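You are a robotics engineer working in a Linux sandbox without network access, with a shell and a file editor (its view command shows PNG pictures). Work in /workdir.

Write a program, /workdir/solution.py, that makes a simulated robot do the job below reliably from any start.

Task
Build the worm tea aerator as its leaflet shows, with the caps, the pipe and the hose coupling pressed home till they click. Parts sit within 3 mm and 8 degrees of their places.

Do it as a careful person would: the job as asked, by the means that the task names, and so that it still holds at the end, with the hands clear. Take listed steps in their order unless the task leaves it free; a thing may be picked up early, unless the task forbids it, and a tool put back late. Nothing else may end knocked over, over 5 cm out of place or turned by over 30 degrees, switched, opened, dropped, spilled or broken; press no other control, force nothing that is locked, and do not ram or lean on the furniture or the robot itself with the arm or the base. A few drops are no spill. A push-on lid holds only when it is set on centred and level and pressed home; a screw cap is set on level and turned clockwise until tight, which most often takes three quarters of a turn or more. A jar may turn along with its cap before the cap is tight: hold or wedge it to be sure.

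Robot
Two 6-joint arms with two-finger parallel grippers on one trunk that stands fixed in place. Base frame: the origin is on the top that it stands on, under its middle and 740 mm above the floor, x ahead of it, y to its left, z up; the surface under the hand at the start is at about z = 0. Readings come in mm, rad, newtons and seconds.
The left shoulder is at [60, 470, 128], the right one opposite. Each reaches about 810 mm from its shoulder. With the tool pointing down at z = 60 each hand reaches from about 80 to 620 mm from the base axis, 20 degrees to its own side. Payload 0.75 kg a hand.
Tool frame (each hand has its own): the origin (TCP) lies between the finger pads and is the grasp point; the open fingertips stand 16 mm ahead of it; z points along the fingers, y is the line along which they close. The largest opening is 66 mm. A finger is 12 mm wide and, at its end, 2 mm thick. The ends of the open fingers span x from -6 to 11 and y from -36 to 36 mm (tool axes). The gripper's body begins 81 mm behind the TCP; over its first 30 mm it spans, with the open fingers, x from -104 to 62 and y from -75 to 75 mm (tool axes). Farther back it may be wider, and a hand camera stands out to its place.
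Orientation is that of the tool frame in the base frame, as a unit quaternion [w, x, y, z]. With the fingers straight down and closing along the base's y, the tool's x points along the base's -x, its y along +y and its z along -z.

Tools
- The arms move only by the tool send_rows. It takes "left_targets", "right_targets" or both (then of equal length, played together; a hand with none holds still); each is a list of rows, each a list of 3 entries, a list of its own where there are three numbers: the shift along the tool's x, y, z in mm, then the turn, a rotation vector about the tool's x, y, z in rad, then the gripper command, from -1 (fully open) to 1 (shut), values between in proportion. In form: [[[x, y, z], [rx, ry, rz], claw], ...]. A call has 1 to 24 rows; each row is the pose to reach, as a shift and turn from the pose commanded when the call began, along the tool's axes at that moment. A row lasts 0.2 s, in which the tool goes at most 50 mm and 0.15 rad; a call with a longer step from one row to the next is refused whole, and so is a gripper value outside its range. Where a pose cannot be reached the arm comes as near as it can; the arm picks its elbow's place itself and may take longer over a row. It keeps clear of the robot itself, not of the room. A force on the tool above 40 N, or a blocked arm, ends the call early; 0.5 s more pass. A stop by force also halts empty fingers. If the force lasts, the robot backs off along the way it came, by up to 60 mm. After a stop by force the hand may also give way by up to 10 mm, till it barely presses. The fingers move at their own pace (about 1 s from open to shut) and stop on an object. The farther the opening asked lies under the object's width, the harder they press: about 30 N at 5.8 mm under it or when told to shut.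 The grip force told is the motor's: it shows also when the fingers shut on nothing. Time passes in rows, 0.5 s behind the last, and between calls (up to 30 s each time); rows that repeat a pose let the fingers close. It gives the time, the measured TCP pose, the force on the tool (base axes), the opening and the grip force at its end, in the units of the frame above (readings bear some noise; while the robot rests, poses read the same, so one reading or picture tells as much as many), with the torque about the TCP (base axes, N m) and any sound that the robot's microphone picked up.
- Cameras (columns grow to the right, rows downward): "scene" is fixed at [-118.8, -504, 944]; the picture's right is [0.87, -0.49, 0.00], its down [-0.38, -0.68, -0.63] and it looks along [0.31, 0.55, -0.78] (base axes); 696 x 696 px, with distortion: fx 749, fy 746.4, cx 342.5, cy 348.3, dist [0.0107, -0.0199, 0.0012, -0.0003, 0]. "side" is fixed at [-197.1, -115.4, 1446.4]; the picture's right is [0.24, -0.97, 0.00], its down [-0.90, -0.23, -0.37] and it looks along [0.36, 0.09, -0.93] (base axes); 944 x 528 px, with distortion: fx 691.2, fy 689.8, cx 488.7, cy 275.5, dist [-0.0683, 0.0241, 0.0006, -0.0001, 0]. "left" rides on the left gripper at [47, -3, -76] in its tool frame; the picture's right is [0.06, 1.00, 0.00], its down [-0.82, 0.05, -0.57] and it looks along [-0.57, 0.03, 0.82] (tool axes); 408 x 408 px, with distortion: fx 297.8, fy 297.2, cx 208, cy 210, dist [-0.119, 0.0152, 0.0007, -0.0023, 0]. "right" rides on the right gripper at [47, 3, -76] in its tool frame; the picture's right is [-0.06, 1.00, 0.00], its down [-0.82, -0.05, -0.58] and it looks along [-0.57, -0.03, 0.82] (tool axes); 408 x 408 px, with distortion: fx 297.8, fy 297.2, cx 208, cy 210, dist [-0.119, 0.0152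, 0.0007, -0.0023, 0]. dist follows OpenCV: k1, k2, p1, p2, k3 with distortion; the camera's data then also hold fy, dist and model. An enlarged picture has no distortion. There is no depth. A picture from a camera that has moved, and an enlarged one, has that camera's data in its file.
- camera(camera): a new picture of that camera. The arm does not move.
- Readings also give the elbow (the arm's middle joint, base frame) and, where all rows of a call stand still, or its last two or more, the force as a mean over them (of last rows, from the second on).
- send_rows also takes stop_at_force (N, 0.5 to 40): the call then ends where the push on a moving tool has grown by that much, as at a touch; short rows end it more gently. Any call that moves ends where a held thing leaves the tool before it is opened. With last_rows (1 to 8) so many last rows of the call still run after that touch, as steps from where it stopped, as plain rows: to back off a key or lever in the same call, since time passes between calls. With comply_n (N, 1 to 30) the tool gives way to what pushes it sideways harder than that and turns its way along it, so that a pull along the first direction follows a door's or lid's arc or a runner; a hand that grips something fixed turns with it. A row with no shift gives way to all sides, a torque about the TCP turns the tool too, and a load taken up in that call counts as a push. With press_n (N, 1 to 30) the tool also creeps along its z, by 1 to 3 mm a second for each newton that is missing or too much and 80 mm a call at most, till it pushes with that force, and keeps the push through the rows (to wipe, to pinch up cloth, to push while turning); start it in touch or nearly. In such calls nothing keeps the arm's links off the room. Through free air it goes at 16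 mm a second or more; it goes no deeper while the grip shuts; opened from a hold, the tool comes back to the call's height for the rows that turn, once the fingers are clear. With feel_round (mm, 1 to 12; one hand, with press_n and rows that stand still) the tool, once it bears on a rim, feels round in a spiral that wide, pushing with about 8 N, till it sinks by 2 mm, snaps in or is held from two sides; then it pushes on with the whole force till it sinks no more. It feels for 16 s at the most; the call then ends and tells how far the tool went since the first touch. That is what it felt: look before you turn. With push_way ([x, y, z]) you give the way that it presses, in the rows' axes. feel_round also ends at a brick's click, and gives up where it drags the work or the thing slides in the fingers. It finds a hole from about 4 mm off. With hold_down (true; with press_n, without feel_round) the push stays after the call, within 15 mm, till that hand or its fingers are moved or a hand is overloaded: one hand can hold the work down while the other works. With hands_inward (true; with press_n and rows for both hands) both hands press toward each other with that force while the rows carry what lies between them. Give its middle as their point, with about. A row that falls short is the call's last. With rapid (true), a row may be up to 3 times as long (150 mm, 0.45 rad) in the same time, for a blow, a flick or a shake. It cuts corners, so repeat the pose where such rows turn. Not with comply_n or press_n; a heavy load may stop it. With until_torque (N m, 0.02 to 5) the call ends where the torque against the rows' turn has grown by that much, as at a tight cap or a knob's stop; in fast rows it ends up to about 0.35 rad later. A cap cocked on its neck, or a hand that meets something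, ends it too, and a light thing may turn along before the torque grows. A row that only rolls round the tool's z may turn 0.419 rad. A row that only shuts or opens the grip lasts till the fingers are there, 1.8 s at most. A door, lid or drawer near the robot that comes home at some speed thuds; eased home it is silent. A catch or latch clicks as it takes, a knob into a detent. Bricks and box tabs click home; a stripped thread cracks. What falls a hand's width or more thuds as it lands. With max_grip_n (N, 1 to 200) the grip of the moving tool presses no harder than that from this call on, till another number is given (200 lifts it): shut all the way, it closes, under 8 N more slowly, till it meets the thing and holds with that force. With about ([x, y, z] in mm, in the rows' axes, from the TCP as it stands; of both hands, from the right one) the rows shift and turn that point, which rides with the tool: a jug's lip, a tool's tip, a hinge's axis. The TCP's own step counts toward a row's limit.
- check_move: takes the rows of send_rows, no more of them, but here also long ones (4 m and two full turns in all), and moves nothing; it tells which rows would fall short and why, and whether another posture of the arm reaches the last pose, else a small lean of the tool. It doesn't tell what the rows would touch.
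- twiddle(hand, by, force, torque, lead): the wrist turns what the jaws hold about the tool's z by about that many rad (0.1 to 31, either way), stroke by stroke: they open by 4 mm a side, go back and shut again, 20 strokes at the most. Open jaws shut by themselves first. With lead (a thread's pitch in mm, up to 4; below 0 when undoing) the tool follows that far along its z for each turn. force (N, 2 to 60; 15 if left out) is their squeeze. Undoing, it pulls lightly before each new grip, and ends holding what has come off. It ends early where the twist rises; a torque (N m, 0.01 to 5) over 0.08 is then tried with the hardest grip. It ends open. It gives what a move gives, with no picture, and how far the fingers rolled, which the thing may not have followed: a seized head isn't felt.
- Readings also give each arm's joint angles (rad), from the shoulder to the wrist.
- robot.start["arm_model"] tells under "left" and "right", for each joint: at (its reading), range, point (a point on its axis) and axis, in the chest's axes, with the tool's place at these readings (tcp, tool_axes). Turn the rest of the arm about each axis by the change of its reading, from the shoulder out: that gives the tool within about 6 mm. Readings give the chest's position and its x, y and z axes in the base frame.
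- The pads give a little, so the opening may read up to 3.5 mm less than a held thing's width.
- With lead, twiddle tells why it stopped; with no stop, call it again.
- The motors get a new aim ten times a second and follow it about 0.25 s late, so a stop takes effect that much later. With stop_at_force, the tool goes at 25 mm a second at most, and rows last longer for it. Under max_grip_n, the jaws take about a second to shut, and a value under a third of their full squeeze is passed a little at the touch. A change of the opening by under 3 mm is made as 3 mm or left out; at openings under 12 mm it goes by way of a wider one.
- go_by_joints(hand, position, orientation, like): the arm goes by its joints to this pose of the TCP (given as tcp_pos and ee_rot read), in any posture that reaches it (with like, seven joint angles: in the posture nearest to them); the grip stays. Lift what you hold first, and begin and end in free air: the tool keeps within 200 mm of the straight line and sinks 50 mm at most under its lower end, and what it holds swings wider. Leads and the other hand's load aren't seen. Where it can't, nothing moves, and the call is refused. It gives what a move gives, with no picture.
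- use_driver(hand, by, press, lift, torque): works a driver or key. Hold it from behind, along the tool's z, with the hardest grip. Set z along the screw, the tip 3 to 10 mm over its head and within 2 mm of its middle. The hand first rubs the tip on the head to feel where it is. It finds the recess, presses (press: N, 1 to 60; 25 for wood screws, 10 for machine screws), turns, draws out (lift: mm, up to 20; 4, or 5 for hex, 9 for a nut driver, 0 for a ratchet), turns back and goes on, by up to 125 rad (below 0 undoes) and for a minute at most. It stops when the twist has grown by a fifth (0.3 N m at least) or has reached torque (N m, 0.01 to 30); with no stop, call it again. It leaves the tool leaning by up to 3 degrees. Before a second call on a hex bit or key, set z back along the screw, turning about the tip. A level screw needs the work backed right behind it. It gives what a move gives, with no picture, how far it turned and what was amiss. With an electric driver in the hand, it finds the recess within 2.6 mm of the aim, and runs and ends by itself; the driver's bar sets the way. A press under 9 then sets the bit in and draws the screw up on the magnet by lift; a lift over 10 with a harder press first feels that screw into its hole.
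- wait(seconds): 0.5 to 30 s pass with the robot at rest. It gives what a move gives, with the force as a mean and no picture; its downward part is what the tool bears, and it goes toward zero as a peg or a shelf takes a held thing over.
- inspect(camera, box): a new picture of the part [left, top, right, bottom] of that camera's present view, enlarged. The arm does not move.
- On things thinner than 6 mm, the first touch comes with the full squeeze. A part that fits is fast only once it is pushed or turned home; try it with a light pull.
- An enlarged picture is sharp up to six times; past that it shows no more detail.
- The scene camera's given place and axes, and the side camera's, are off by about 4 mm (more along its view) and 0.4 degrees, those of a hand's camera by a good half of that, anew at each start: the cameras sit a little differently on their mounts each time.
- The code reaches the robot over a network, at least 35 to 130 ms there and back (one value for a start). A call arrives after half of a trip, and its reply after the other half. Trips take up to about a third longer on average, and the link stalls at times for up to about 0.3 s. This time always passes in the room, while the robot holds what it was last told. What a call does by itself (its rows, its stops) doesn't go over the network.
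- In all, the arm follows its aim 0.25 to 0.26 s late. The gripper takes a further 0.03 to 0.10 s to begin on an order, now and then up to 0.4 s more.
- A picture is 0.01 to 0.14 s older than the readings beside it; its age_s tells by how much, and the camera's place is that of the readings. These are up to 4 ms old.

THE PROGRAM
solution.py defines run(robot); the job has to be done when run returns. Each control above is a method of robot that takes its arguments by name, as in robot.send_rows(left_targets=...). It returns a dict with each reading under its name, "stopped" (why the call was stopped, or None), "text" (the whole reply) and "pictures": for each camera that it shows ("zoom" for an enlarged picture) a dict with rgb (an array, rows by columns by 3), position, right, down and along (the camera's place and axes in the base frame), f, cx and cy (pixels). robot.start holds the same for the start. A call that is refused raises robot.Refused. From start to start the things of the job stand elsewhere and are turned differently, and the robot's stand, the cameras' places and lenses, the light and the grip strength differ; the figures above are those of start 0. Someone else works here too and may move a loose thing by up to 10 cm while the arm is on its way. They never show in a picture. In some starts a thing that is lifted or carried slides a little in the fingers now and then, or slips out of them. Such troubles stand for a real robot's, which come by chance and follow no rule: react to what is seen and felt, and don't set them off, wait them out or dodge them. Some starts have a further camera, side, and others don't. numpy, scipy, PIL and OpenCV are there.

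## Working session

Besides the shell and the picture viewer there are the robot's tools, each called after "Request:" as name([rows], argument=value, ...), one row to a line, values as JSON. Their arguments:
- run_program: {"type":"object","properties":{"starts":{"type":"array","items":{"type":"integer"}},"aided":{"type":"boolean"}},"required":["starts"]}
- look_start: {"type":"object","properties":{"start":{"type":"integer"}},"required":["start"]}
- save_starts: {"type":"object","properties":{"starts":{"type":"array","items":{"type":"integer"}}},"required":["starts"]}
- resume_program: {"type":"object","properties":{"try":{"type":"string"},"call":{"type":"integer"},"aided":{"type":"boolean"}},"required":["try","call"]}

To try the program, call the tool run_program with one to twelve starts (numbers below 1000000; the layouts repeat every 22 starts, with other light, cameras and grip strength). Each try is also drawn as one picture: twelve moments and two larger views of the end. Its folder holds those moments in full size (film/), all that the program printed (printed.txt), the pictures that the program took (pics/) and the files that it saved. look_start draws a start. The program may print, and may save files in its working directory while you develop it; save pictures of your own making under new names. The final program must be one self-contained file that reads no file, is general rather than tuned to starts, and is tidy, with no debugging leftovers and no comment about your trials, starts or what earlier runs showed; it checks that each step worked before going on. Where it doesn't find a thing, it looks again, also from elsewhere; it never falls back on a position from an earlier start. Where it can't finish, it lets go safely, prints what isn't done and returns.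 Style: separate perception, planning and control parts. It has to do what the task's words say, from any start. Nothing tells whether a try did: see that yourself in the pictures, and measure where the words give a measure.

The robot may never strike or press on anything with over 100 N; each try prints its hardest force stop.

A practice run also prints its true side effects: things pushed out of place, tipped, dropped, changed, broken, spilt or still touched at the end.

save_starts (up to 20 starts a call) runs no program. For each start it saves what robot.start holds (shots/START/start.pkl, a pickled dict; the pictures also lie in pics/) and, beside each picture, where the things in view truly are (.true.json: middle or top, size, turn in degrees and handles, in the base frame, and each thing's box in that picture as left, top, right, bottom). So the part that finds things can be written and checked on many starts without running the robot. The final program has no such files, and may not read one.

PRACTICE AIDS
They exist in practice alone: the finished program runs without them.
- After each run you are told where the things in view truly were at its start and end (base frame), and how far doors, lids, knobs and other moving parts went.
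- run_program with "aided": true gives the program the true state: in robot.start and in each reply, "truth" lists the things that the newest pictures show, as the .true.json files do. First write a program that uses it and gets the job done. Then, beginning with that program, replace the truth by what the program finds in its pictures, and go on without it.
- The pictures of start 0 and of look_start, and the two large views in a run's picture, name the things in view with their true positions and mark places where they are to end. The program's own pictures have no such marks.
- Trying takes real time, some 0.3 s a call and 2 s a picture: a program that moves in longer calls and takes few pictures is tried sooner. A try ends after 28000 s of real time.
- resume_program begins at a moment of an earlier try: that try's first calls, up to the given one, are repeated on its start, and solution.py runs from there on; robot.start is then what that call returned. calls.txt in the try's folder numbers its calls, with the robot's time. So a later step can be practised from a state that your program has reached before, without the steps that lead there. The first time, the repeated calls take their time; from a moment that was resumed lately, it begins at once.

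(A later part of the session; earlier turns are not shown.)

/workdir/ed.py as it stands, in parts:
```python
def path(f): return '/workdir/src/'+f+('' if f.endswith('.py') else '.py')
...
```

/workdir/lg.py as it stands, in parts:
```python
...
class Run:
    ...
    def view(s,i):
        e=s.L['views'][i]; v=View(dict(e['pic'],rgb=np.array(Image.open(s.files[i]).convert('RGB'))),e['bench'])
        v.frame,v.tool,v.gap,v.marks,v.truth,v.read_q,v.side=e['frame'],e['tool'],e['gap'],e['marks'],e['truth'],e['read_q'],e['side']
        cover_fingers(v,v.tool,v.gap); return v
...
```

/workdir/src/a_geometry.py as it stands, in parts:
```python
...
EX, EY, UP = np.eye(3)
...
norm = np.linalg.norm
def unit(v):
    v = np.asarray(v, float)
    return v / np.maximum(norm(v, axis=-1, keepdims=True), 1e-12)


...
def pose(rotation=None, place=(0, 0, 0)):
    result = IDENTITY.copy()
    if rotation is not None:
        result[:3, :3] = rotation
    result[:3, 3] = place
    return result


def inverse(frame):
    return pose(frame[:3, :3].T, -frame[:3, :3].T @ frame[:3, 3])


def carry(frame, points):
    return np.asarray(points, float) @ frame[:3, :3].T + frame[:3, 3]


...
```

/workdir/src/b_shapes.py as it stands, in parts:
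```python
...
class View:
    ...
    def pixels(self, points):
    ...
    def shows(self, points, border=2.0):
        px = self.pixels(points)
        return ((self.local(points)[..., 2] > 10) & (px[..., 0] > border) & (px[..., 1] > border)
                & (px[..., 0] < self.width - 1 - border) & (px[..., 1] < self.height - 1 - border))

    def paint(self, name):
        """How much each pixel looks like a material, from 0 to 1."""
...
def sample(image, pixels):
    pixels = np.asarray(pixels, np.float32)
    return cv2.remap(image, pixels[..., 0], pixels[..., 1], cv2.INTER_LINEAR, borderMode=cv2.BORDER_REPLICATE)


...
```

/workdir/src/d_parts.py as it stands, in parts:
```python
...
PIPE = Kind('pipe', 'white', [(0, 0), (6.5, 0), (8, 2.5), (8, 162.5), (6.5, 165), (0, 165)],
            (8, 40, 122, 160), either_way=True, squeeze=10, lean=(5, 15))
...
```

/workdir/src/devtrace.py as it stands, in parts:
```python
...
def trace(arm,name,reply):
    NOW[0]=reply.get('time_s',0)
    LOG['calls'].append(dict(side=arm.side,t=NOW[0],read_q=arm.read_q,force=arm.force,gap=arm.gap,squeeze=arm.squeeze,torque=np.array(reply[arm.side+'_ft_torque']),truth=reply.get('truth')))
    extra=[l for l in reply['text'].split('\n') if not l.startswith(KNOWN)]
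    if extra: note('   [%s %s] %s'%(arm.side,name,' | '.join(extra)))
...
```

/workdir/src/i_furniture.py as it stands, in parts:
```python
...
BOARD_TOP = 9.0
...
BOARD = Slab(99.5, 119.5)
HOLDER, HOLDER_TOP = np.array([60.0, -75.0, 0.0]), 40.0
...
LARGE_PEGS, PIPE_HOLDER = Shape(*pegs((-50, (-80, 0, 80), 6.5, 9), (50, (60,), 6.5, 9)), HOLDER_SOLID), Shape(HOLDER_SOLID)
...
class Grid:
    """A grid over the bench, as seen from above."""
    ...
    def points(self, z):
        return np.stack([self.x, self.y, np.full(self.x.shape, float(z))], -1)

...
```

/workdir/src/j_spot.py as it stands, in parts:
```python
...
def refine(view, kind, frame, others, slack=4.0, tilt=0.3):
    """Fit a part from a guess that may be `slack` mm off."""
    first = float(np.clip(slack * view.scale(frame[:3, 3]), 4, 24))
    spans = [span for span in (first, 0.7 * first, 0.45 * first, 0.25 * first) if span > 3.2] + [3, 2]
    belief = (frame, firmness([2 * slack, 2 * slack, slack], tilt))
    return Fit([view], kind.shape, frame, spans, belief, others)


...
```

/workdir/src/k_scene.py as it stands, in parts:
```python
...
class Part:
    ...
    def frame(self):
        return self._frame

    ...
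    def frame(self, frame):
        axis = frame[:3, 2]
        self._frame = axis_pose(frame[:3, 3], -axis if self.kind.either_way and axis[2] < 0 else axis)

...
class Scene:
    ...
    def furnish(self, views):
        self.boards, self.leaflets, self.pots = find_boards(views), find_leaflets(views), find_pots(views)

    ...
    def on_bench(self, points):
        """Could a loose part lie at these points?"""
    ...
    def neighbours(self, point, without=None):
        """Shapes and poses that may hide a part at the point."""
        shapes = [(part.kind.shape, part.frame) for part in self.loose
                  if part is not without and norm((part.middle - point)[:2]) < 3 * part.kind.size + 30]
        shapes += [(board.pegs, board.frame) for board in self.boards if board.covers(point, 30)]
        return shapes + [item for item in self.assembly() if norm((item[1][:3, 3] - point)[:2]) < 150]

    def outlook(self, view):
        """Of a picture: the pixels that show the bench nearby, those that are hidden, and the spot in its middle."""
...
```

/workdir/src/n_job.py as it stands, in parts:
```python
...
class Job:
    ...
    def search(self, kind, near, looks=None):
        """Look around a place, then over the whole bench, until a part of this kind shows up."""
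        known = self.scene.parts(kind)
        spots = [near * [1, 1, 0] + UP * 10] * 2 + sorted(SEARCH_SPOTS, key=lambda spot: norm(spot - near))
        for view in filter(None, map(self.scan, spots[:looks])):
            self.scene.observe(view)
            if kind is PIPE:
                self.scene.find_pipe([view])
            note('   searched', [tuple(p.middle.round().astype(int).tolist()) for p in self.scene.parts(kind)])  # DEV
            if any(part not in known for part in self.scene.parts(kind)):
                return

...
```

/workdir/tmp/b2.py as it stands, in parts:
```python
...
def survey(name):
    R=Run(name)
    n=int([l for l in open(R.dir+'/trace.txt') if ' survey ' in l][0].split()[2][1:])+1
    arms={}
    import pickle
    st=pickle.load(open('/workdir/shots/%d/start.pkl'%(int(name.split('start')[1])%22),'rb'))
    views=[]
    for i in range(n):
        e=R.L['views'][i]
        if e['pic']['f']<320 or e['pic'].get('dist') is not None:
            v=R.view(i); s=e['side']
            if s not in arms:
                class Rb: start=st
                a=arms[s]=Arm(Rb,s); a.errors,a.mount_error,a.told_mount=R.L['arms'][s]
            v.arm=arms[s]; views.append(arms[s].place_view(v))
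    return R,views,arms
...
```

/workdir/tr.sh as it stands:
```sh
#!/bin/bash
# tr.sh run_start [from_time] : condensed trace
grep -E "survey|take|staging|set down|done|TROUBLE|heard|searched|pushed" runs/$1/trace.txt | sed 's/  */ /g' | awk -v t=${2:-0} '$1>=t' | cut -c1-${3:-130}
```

View /workdir/tmp/m.png

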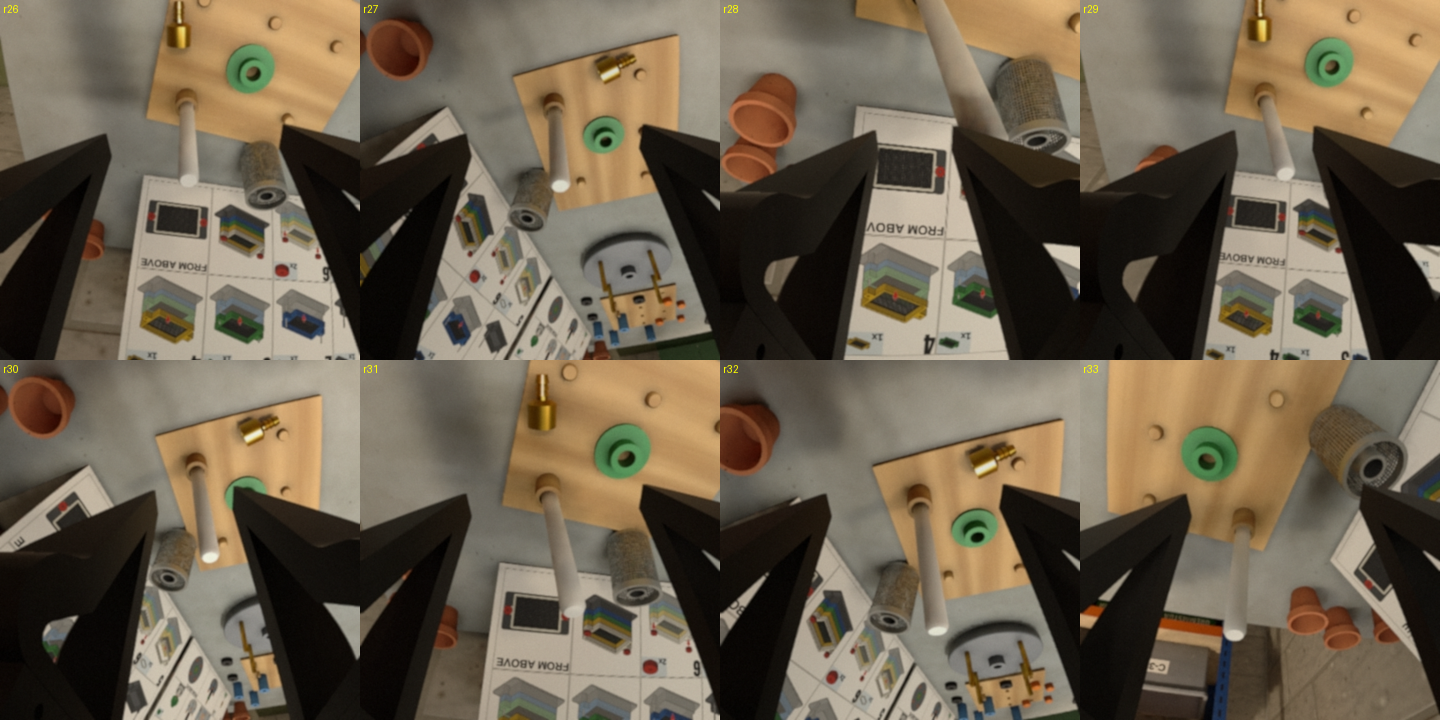

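```bash
cd /workdir && for r in runs/016_start{0,14,23,26,28,29,33,34}; do echo $r; awk '/take pipe/{f=1} f&&/follow/{print} /grasp miss/{if(f)exit}' $r/trace.txt | cut -c1-110; done
cat > tmp/b4.py <<'E'
import sys; sys.path.insert(0,'/workdir'); sys.path.insert(0,'/workdir/tmp')
from b2 import *
import k_scene as K
I.note=lambda *a:0
def standing_pipes(view, places, count=6):
    """Guesses at an upright pipe: of the places on the ground, those above which both its sides and its top show best."""
    away = unit((places - view.eye) * [1, 1, 0])
    side = np.cross(UP, away)

    def edge(out, z):
        px = [view.pixels(places + UP * z + out * radius)[None] for radius in (PIPE.radius - 1.5, PIPE.radius + 1.5)]
        inner, outer = (sample(view.tone, p)[0] for p in px)
        contrast = norm(inner - outer, axis=-1) / (inner.mean(-1) + 40)
        shown = view.shows(places + UP * z) * (sample(view.covered, px[0])[0] < 0.5)
        return shown * contrast / (contrast + 0.08) * sample(view.paint('white'), px[0])[0]
    total = sum(np.sqrt(edge(side, z) * edge(-side, z)) for z in np.arange(10, 165, 15)) + 2 * edge(away, 163) + edge(-away,163)
    for _ in range(count):
        place = places[np.argmax(total)]
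        yield pose(None, place + UP * PIPE.half), total.max()
        total[norm(places - place, axis=1) < 12] = 0
for name in sys.argv[1:]:
    R,views,arms=survey(name)
    sc=Scene(); sc.base=[m for m in [e for e in R.L['views'] if any(k[0]=='base' for k in e['marks'])][0]['marks'] if m[0]=='base'][0][1] if 'start35' not in name else pose(None,(350,0,0))
    sc.furnish(views)
    B=[b for b in sc.boards if b.pegs is LARGE_PEGS][0]; tr=carry(B.frame,HOLDER)
    n=len(R.L['views'])
    idx=[int(l.split()[2][1:]) for l in open(R.dir+'/trace.txt') if 'searched' in l][:26]
    for i in idx:
        v=R.view(i); t=time.time()
        near,hidden,middle=sc.outlook(v)
        P=Grid(2.0,middle[0]+np.array([-150,150]),middle[1]+np.array([-150,150])).points(0).reshape(-1,3)
        P=P[sc.on_bench(P)&(norm((P-sc.base[:3,3])[:,:2],axis=1)>105)]
        if not len(P): continue
        P[:,2]=BOARD_TOP*sum(np.all(np.abs(carry(inverse(b.frame),P)[:,:2])<BOARD.half[:2],1) for b in sc.boards)
        res=[]
        for g,tot in standing_pipes(v,P):
            f=refine(v,PIPE,g,sc.neighbours(g[:3,3]),slack=4.0,tilt=0.05)
            res.append((f.even_score,f.score,f.count,tot,norm((f.frame[:3,3]-tr)[:2])))
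        res.sort(reverse=True)
        print(name,i,'dist %3d'%norm((middle-tr)[:2]),' | '.join('%.2f %.2f %d t%.1f d%d'%r for r in res[:3]),'%.1fs'%(time.time()-t))
E
python3 tmp/b4.py 016_start35 016_start31
```

```text
runs/016_start0
 636.0 c349 v97    follow 0.88 0.89 91 [-1.55 -0.89  1.33]
 639.9 c351 v98    follow 0.85 0.85 125 [ 0.4   0.32 -0.61]
runs/016_start14
 104.9 c61 v25    follow 0.87 0.87 88 [-1.5  -0.68  1.76]
 108.7 c63 v26    follow 0.89 0.90 124 [ 1.1  -0.32  0.11]
runs/016_start23
 668.6 c366 v97    follow 0.83 0.85 90 [-1.65 -0.76  0.78]
 671.6 c368 v98    follow 0.88 0.88 126 [ 0.91  0.46 -2.27]
runs/016_start26
 663.3 c365 v104    follow 0.85 0.86 89 [-3.08 -1.12  1.4 ]
 666.1 c367 v105    follow 0.90 0.92 127 [ 1.43 -0.43 -0.89]
runs/016_start28
 785.0 c412 v115    follow 0.81 0.81 91 [-1.5  -0.01  0.6 ]
 788.0 c414 v116    follow 0.87 0.90 133 [ 0.97  0.43 -1.11]
runs/016_start29
 760.3 c408 v107    follow 0.84 0.85 88 [-1.92 -0.45  0.96]
 763.5 c410 v108    follow 0.87 0.90 128 [ 0.97  0.06 -1.24]
runs/016_start33
 735.3 c397 v107    follow 0.84 0.84 88 [-2.91 -1.51  1.14]
 738.1 c399 v108    follow 0.87 0.89 127 [ 1.69 -0.06 -1.06]
runs/016_start34
 626.5 c350 v97    follow 0.84 0.84 90 [-1.54 -0.31  0.78]
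 629.6 c352 v98    follow 0.89 0.92 127 [ 0.31 -0.37 -0.62]
016_start35 31 dist  77 0.40 0.37 100 t7.4 d103 | 0.37 0.34 89 t7.7 d143 | 0.33 0.32 125 t7.4 d84 0.1s
016_start35 32 dist  67 0.76 0.85 98 t9.5 d9 | 0.61 0.76 102 t8.9 d5 | 0.41 0.53 103 t8.4 d18 0.1s
016_start35 33 dist  37 0.66 0.69 112 t7.5 d13 | 0.41 0.52 97 t6.9 d3 | 0.36 0.41 88 t6.6 d144 0.1s
016_start35 34 dist 440 0.41 0.38 96 t7.8 d529 | 0.34 0.36 91 t7.1 d556 | 0.34 0.34 90 t6.9 d529 0.1s
016_start35 35 dist 382 0.43 0.52 77 t9.0 d419 | 0.41 0.50 79 t9.2 d416 | 0.38 0.45 85 t9.0 d404 0.1s
016_start35 36 dist 456 0.38 0.30 128 t6.5 d359 | 0.36 0.34 140 t6.1 d339 | 0.36 0.42 146 t6.5 d320 0.1s
016_start35 37 dist 445 0.39 0.38 88 t6.8 d518 | 0.37 0.33 88 t7.0 d525 | 0.28 0.33 86 t6.6 d524 0.1s
016_start35 38 dist 521 0.41 0.29 118 t6.6 d572 | 0.35 0.39 113 t6.9 d485 | 0.31 0.32 119 t6.5 d497 0.1s
016_start35 39 dist 246 0.34 0.27 85 t7.7 d366 | 0.30 0.27 87 t7.3 d357 | 0.29 0.30 92 t7.9 d322 0.1s
016_start35 40 dist 514 0.42 0.40 92 t6.3 d482 | 0.42 0.40 87 t6.3 d466 | 0.36 0.34 98 t6.4 d507 0.1s
016_start35 41 dist 266 0.27 0.26 105 t6.0 d310 | 0.23 0.22 87 t6.0 d281 | 0.22 0.21 97 t6.2 d270 0.1s
016_start35 42 dist 541 0.34 0.33 98 t6.7 d623 | 0.29 0.27 129 t7.6 d483 | 0.27 0.25 134 t6.7 d468 0.1s
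016_start35 43 dist 573 0.27 0.26 93 t5.6 d483 | 0.26 0.25 107 t5.6 d614 | 0.26 0.24 95 t5.9 d532 0.1s
016_start35 44 dist 382 0.33 0.29 85 t6.0 d396 | 0.32 0.31 91 t5.9 d359 | 0.30 0.31 91 t5.9 d354 0.1s
016_start35 45 dist 716 0.36 0.36 75 t6.7 d568 | 0.32 0.32 133 t7.1 d712 | 0.32 0.33 129 t7.0 d705 0.1s
016_start35 46 dist 707 0.49 0.52 131 t7.1 d796 | 0.44 0.46 126 t7.8 d793 | 0.39 0.39 86 t7.5 d687 0.1s
016_start35 47 dist  82 0.81 0.82 106 t8.7 d8 | 0.53 0.62 104 t7.8 d5 | 0.49 0.69 103 t7.3 d12 0.1s
016_start35 48 dist  95 0.47 0.42 79 t6.8 d28 | 0.43 0.38 82 t6.8 d34 | 0.39 0.34 82 t6.9 d59 0.1s
016_start35 49 dist 758 0.44 0.34 85 t5.6 d605 | 0.40 0.50 156 t7.8 d849 | 0.36 0.27 90 t5.6 d635 0.1s
016_start35 50 dist 238 0.42 0.51 156 t6.8 d390 | 0.41 0.34 87 t5.8 d129 | 0.36 0.35 87 t6.2 d144 0.1s
016_start35 51 dist 915 0.38 0.42 113 t5.6 d847 | 0.27 0.27 143 t7.1 d809 | 0.25 0.25 154 t7.6 d818 0.1s
016_start35 52 dist 946 0.51 0.60 91 t7.0 d1023 | 0.41 0.54 93 t6.5 d1014 | 0.36 0.49 96 t5.2 d1003 0.1s
016_start35 53 dist 172 0.36 0.37 95 t7.4 d150 | 0.35 0.34 95 t6.9 d154 | 0.32 0.32 96 t6.6 d145 0.1s
016_start35 54 dist 208 0.42 0.50 105 t6.7 d258 | 0.40 0.47 98 t7.1 d259 | 0.39 0.47 96 t6.9 d271 0.1s
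016_start35 55 dist 1003 0.25 0.24 156 t5.5 d844 | 0.21 0.21 156 t5.5 d842 | 0.18 0.18 151 t6.5 d890 0.1s
016_start35 56 dist 379 0.39 0.40 88 t8.6 d460 | 0.38 0.41 92 t8.4 d447 | 0.38 0.45 87 t8.2 d487 0.1s
016_start31 97 dist 294 0.34 0.27 80 t5.7 d256 | 0.32 0.30 85 t7.1 d202 | 0.31 0.32 99 t6.1 d270 0.1s
016_start31 98 dist 324 0.39 0.29 94 t7.2 d358 | 0.35 0.36 149 t8.1 d444 | 0.31 0.35 93 t7.2 d303 0.1s
016_start31 99 dist 345 0.31 0.33 100 t7.6 d393 | 0.30 0.33 100 t7.6 d399 | 0.26 0.28 109 t6.9 d407 0.1s
016_start31 100 dist 363 0.35 0.34 84 t6.0 d240 | 0.35 0.36 82 t6.5 d221 | 0.35 0.32 84 t6.7 d248 0.1s
016_start31 101 dist 251 0.41 0.43 89 t8.2 d333 | 0.41 0.36 87 t7.9 d343 | 0.38 0.36 99 t7.1 d280 0.1s
016_start31 102 dist 285 0.38 0.37 97 t6.8 d248 | 0.34 0.34 109 t7.5 d312 | 0.32 0.38 103 t6.8 d320 0.1s
016_start31 103 dist 530 0.30 0.29 108 t6.5 d458 | 0.29 0.30 105 t7.4 d455 | 0.29 0.25 99 t6.3 d511 0.1s
016_start31 104 dist 534 0.42 0.39 85 t7.0 d452 | 0.40 0.35 87 t6.8 d462 | 0.35 0.35 89 t6.5 d473 0.1s
016_start31 105 dist 478 0.42 0.46 89 t6.7 d554 | 0.36 0.38 79 t6.8 d495 | 0.34 0.31 74 t6.7 d592 0.1s
016_start31 106 dist 403 0.35 0.36 88 t6.3 d386 | 0.34 0.32 116 t6.0 d460 | 0.34 0.34 96 t6.1 d514 0.1s
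016_start31 107 dist  78 0.74 0.85 108 t10.3 d0 | 0.60 0.70 109 t8.5 d4 | 0.60 0.57 103 t8.4 d81 0.1s
016_start31 108 dist 147 0.49 0.48 87 t7.0 d59 | 0.45 0.45 81 t8.1 d244 | 0.41 0.39 89 t7.5 d114 0.1s
016_start31 109 dist 593 0.33 0.34 91 t5.8 d481 | 0.31 0.33 93 t6.2 d577 | 0.28 0.28 93 t5.7 d496 0.1s
016_start31 110 dist 721 0.42 0.50 97 t6.3 d805 | 0.30 0.31 89 t6.5 d634 | 0.29 0.26 153 t6.1 d767 0.1s
016_start31 111 dist 719 0.33 0.31 108 t6.2 d627 | 0.31 0.31 97 t6.3 d575 | 0.29 0.22 74 t6.1 d570 0.1s
016_start31 112 dist 257 0.40 0.50 155 t6.8 d403 | 0.38 0.35 88 t6.1 d210 | 0.34 0.32 87 t6.1 d240 0.1s
016_start31 113 dist 777 0.48 0.57 155 t8.1 d867 | 0.41 0.40 101 t5.2 d777 | 0.38 0.33 82 t5.4 d602 0.1s
016_start31 114 dist 153 0.56 0.60 93 t7.5 d154 | 0.46 0.56 97 t7.0 d141 | 0.46 0.50 103 t7.2 d109 0.1s
016_start31 115 dist 207 0.55 0.55 151 t8.1 d272 | 0.43 0.50 101 t6.6 d275 | 0.40 0.47 100 t6.6 d259 0.1s
016_start31 116 dist 394 0.52 0.59 90 t8.3 d455 | 0.51 0.63 88 t9.2 d469 | 0.42 0.48 94 t7.9 d444 0.1s
016_start31 117 dist 923 0.39 0.37 96 t6.3 d981 | 0.32 0.31 125 t6.1 d968 | 0.25 0.27 95 t5.8 d806 0.1s
016_start31 118 dist 959 0.49 0.60 96 t6.5 d1015 | 0.47 0.64 94 t7.5 d1024 | 0.46 0.57 93 t7.0 d1029 0.1s
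016_start31 119 dist 1018 0.31 0.31 156 t6.1 d857 | 0.22 0.22 147 t6.2 d910 | 0.20 0.21 155 t5.7 d863 0.1s
016_start31 120 dist 354 0.45 0.40 79 t6.6 d284 | 0.44 0.35 77 t6.7 d289 | 0.36 0.43 85 t6.8 d356 0.1s
016_start31 121 dist 301 0.44 0.41 85 t6.4 d265 | 0.43 0.39 85 t7.7 d271 | 0.41 0.35 79 t6.6 d243 0.1s
016_start31 122 dist 321 0.48 0.44 75 t6.8 d256 | 0.47 0.44 77 t7.3 d265 | 0.42 0.40 79 t6.3 d275 0.1s
```

```bash
cd /workdir && cat tmp/g2.py; cat src/e_gripper.py | sed -n 1,101p; ./tr.sh 016_start27 0 150 | sed -n 1,60p
```

```text
import sys; sys.path.insert(0,'/workdir')
from lg import *
from scipy.optimize import minimize
class Sq:
    def __init__(s,shape,k): s.shape,s.k,s.paints=shape,np.array(k),shape.paints
    def edges(s,eye,sp):
        p,t,n,o,i=s.shape.edges(eye/s.k,sp); return p*s.k,t,n,o,i
res=[]
for run in ('016_start27','016_start31','016_start29','016_start28','016_start33','016_start26','016_start0','016_start34'):
    R=Run(run); prev=False
    for i,e in enumerate(R.L['views']):
        h=[m for m in e['marks'] if m[0]=='held gasket']
        if h and not prev:
            v=R.view(i); fr=v.tool@Held(GASKET,inverse(v.tool)@h[0][1]).frame; axes=v.tool[:3,:3]
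            def fit(k): return Fit([v],Sq(GASKET.shape,[k[0],k[1],1]),fr,(4,2.5,2),(fr,firmness([3,.5,3],[.02,.08,.02],axes)))
            def cost(k):
                f=fit(k); m=f.matches[0]; return -(np.minimum(m.merit/.35,1)*np.exp(-(m.offset/.7)**2)).mean()
            G=[(cost((a,b)),a,b) for a in (.98,1,1.02,1.04,1.06) for b in (.92,.94,.96,.98,1)]
            c,a,b=min(G); f=fit((a,b)); d=difference(inverse(v.tool)@f.frame,inverse(v.tool)@fr)
            print(run,i,'gap %.1f'%v.gap,'sx',a,'sy',b,'%.2f (%.2f)'%(-c,-cost((1,1))),'shift along %.2f pitch %.1f'%(d[:3]@[-.57,0,.82],d[4]/DEG))
        prev=bool(h)
from d_parts import *  # DEV

WIDE_OPEN = 66.0


class FingerEdges:
    """The fingers' outline as their camera sees it, in the tool frame; fits like a Shape."""
    paints = ['black']
    lines = (((6, 0, 15.5), (-1.7, 0, 15.6), (0, -1, 0), 6),
             ((-2.5, 0.2, 13.5), (-20, 5.1, -35), (0, -1, 0), 40),
             ((8.4, 3.0, 14), (15.25, 17.5, -20), (0.8, 0.4, 0.4), 25))

    def __init__(self, gap):
        found = []
        for start, end, normal, count in self.lines:
            points = np.linspace(start, end, count + 2)[1:-1] + EY * gap / 2
            half = np.c_[points, np.tile(np.r_[unit(np.subtract(end, start)), normal], (count, 1))]
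            found += [half, half * np.tile([1, -1, 1], 3)]
        self.found = np.concatenate(found)

    def edges(self, eye, spacing):
        count = len(self.found)
        return self.found[:, :3], self.found[:, 3:6], self.found[:, 6:], np.ones(count, bool), np.zeros(count, int)


def cover_fingers(view, tool, gap):
    """Mark the pixels that the camera's own fingers hide."""
    blade = [(6, 0, 15.7), (-1.7, 0, 15.7), (8, 2.2, 16), (-1.7, 2.2, 16), (-26, 6.8, -52), (21, 29, -45), (25, 3, -47)]
    knuckle = [(x, t, z) for x, z in ((10, -47), (26, -46), (32, -54), (32, -64), (0, -70)) for t in (2.5, 30)]
    mask = np.zeros((view.height, view.width), np.uint8)
    for piece, side in itertools.product((blade, knuckle), (1, -1)):
        corners = carry(tool, (np.array(piece) + EY * gap / 2) * [1, side, 1])
        local = view.local(corners)
        hull = corners[cv2.convexHull((local[:, :2] / local[:, 2:]).astype(np.float32), returnPoints=False)[:, 0]]
        border = np.concatenate([np.linspace(a, b, 12) for a, b in zip(hull, np.roll(hull, -1, 0))])
        cv2.fillPoly(mask, [view.pixels(border).round().astype(np.int32)], 1)
    margin = 2 * int(1.5 + 0.35 * view.scale(tool[:3, 3])) + 1
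    view.covered = cv2.dilate(mask, np.ones((margin, margin), np.uint8)).astype(np.float32)


def finger_balls():
    """Balls (x, y, z, radius) that fill one finger, y counted from its inner face."""
    balls = []
    for z in (15, 12.5, 9.5, 6, 2, -3, -9, -16, -24, -33, -43, -55, -68):
        back = 16 - z
        radius = min(1.1 + 0.17 * back, 13)
        low, high = max(-2.7 - 0.36 * back, -27) + radius, min(6.8 + 0.33 * back, 32) - radius
        balls += [(x, radius + 0.05 * back, z, radius) for x in np.linspace(low, high, 4)]
    return np.array(balls)


FINGER_BALLS = finger_balls()
BODY_BALLS = np.array(
    [(x, y, -95, 15) for x in (-12, 12) for y in np.linspace(-62, 62, 8)]                   # rail
    + [(53, 0, -84, 13), (35, 0, -92, 10)]                                                  # camera in use
    + [(x, y, z, 15) for x, z in ((-92, -107), (-72, -115), (-94, -118), (-50, -122)) for y in (-10, 10)]
    + [(0, 0, z, 37) for z in (-130, -160, -195)], float)


def hand_balls(gap):
    finger = FINGER_BALLS + [0, gap / 2, 0, 0]
    return np.r_[finger, finger * [1, -1, 1, 1], BODY_BALLS]


class Block:
    """An obstacle: a box, or with two half sizes a cylinder along the frame's z; `margin` is kept from it."""

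    def __init__(self, frame, half, margin=0.0):
        self.back, self.half, self.margin = inverse(frame), np.array(half, float), margin
        self.middle, self.size = frame[:3, 3], norm(half) + margin

    def distance(self, points):
        local = np.abs(carry(self.back, points))
        if len(self.half) == 2:
            local = np.stack([np.hypot(local[..., 0], local[..., 1]), local[..., 2]], -1)
        beyond = local - self.half
        return norm(np.maximum(beyond, 0), axis=-1) + np.minimum(beyond.max(-1), 0) - self.margin


def column(x, y, radius, top, margin=0.0, foot=0.0):
    return Block(pose(None, (x, y, (foot + top) / 2)), (radius, (top - foot) / 2), margin)


def clearance(points, radii, blocks, enough=25.0):
    """Least room around each set of balls (the last axis but one), counted up to `enough`."""
    radii = np.broadcast_to(radii, points.shape[:-1])
    least = np.full(radii.shape, enough)
    low, high = points.reshape(-1, 3).min(0), points.reshape(-1, 3).max(0)
    middles, sizes = np.array([block.middle for block in blocks]), np.array([block.size for block in blocks])
    within = norm(np.clip(middles, low, high) - middles, axis=1) < sizes + radii.max() + enough
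    for block in itertools.compress(blocks, within):
        near = ((points - block.middle) ** 2).sum(-1) < (block.size + radii + enough) ** 2
        if near.any():
            least[near] = np.minimum(least[near], block.distance(points[near]) - radii[near])
    return least.min(-1)


def placed(frames, balls):
    """Centres of the balls for each of several frames."""
    frames = np.asarray(frames)
    return balls[:, :3] @ frames[:, :3, :3].transpose(0, 2, 1) + frames[:, None, :3, 3]
 100.0 c65 v27 survey basket(449,-289,40;1;0.9) stone(410,244,32;0;1.6) stone(352,156,32;0;1.4) gasket(441,176,6;2;1.3) lid(207,-201,15;10;1.3) cap(42
 100.0 c65 v27 take gasket [440.69 175.67 6.01] [0.02 0.03 1. ] left lean 30.00 cost 0.57 
 167.4 c94 v33 done gasket False 0.04
 167.4 c94 v33 take gasket [344.51 268.79 15.01] [ 0.01 -0.01 1. ] left lean 20.00 cost 0.33 
 221.5 c124 v40 done gasket False -0.05
 221.5 c124 v40 take gasket [357.99 330.94 14.88] [0.01 0. 1. ] left lean 10.00 cost 0.28 
 249.5 c140 v45 TROUBLE Slip stopped in row 11 (left hand): the held thing left the tool; the commanded pose is now the measured one
 260.6 c147 v47 done gasket False None
 260.6 c147 v47 TROUBLE Missing the gasket is not where it was
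 264.8 c149 v48 searched [(306, 390, 6), (400, -22, 43)]
 264.8 c149 v48 take gasket [400.37 -21.74 43.24] [-0.4 0.88 0.27] left lean 38.00 cost 1.58 
 269.5 c151 v49 TROUBLE Missing the gasket is not where it was
 278.5 c154 v50 searched [(306, 390, 6)]
 287.3 c157 v51 searched [(306, 390, 6)]
 291.9 c159 v52 searched [(306, 390, 6)]
 291.9 c159 v52 take gasket [305.88 389.72 5.93] [-0.01 -0.01 1. ] left lean 10.00 cost 0.33 
 336.8 c183 v58 done gasket False 13.46
 339.1 c185 v59 searched []
 343.9 c187 v60 searched []
 348.9 c189 v61 searched []
 351.5 c191 v62 searched []
 359.4 c194 v63 searched []
 362.8 c196 v64 searched []
 370.2 c199 v65 searched []
 373.9 c201 v66 searched []
 378.1 c203 v67 searched []
 386.2 c206 v68 searched []
 395.6 c209 v69 searched []
 403.1 c212 v70 searched []
 406.1 c214 v71 searched [(382, -456, 21)]
 406.1 c214 v71 take gasket [ 381.88 -456.42 21.02] [ 0.08 -0.96 0.26] right lean -110.00 cost 7.90 staging
 417.8 c219 v74 TROUBLE Missing the gasket is not where it was
 423.5 c221 v75 searched []
 428.3 c223 v76 searched []
 433.7 c225 v77 searched []
 438.2 c227 v78 searched []
 442.8 c229 v79 searched []
 447.5 c231 v80 searched []
 450.5 c233 v81 searched []
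 454.2 c235 v82 searched []
 457.0 c237 v83 searched []
 468.6 c240 v84 searched []
 472.3 c242 v85 searched []
 476.5 c244 v86 searched []
 488.3 c248 v87 searched []
 502.2 c253 v88 searched []
 513.8 c257 v89 searched []
 516.5 c259 v90 searched []
 528.2 c262 v91 searched []
 538.6 c266 v92 searched []
 541.4 c268 v93 searched []
 547.8 c271 v94 searched []
 558.2 c275 v95 searched []
 565.6 c278 v96 searched []
 576.4 c281 v97 searched []
 587.8 c285 v98 searched []
 592.1 c287 v99 searched []
 600.2 c290 v100 searched []
 600.2 c290 v100 TROUBLE Unseen no gasket is to be seen
 608.1 c293 v101 searched []
```

```bash
cd /workdir && awk '$1>=221 && $1<=262' runs/016_start27/trace.txt | cut -c1-190; python3 lg.py 016_start27 44 45 r46 r47
```

```text
 221.5 c124 v40    base 0.77 216 [-0.   -1.02  0.3   0.   -0.06 -0.31]
 221.5 c124 v40    check 0.89 0.92 61 [ 0.03  0.19 -0.05 -0.05  0.09  0.01]
 221.5 c124 v40 done gasket False -0.05
 221.5 c124 v40 take gasket [357.99 330.94  14.88] [0.01 0.   1.  ] left lean 10.00 cost 0.28 
 228.1 c128 v42    follow 0.85 0.82 111 [-0.1  -0.48 -0.13]
 228.1 c128 v42    near look [-0.1  -0.48 -0.71] 0.00 lean 10.00
 232.4 c130 v42    grasp miss [0.27 0.11 0.67]
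 232.4 c130 v42    grasp miss [0.27 0.11 0.67]
 233.4 c131 v42    gap 29.90 squeeze 9.50
 235.8 c132 v42    seating lean 9.96 drop 0.00 q [-0.96  0.68  1.17 -0.    1.12  0.  ] cost 0.18
 240.0 c134 v43    held 0.81 109 [-0.7   0.07  1.52  0.04 -0.57 -0.01]
 240.0 c134 v43    base 0.88 166 [ 0.12  0.18  0.17  0.    0.06 -0.2 ]
 240.0 c134 v43    over seat [-1.15 -2.67 18.54]
 241.9 c136 v44    held 0.80 110 [-0.04  0.01  0.09  0.06 -0.18 -0.01]
 241.9 c136 v44    base 0.82 140 [-0.05  0.01  0.02  0.02  0.06  0.01]
 241.9 c136 v44    over seat [-0.33  0.5   5.96]
 243.7 c137 v44    settled [ 0.68 -0.17  3.69]
 246.0 c138 v44    sunk [ 1.68 -2.37 -4.56] force [ 4.7 -6.   5. ] sight [ 0.33 -0.46 -0.83]
 246.0 c139 v45    held 0.73 106 [ 0.04 -0.04  0.2   0.28  2.42 -0.06]
 246.0 c139 v45    seen [ 1.46 -2.19 -4.76]
 249.5 c140 v45    [left send_rows] stopped in row 11 (left hand): the held thing left the tool; the commanded pose is now the measured one
 249.5 c140 v45 TROUBLE Slip stopped in row 11 (left hand): the held thing left the tool; the commanded pose is now the measured one
 256.5 c145 v46    base 0.80 238 [ 0.16 -0.3  -0.64 -0.06  0.14  0.1 ]
 256.5 c145 v46    check 0.12 0.04 64 [ 0.05  0.   12.45  0.02  0.05  0.  ]
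 260.6 c147 v47    base 0.77 302 [-0.34  0.96 -0.3   0.13  0.22 -0.04]
 260.6 c147 v47    check 0.11 0.08 60 [ 0.04  0.01  5.53 -0.02  0.04  0.  ]
 260.6 c147 v47 done gasket False None
 260.6 c147 v47 TROUBLE Missing the gasket is not where it was
```

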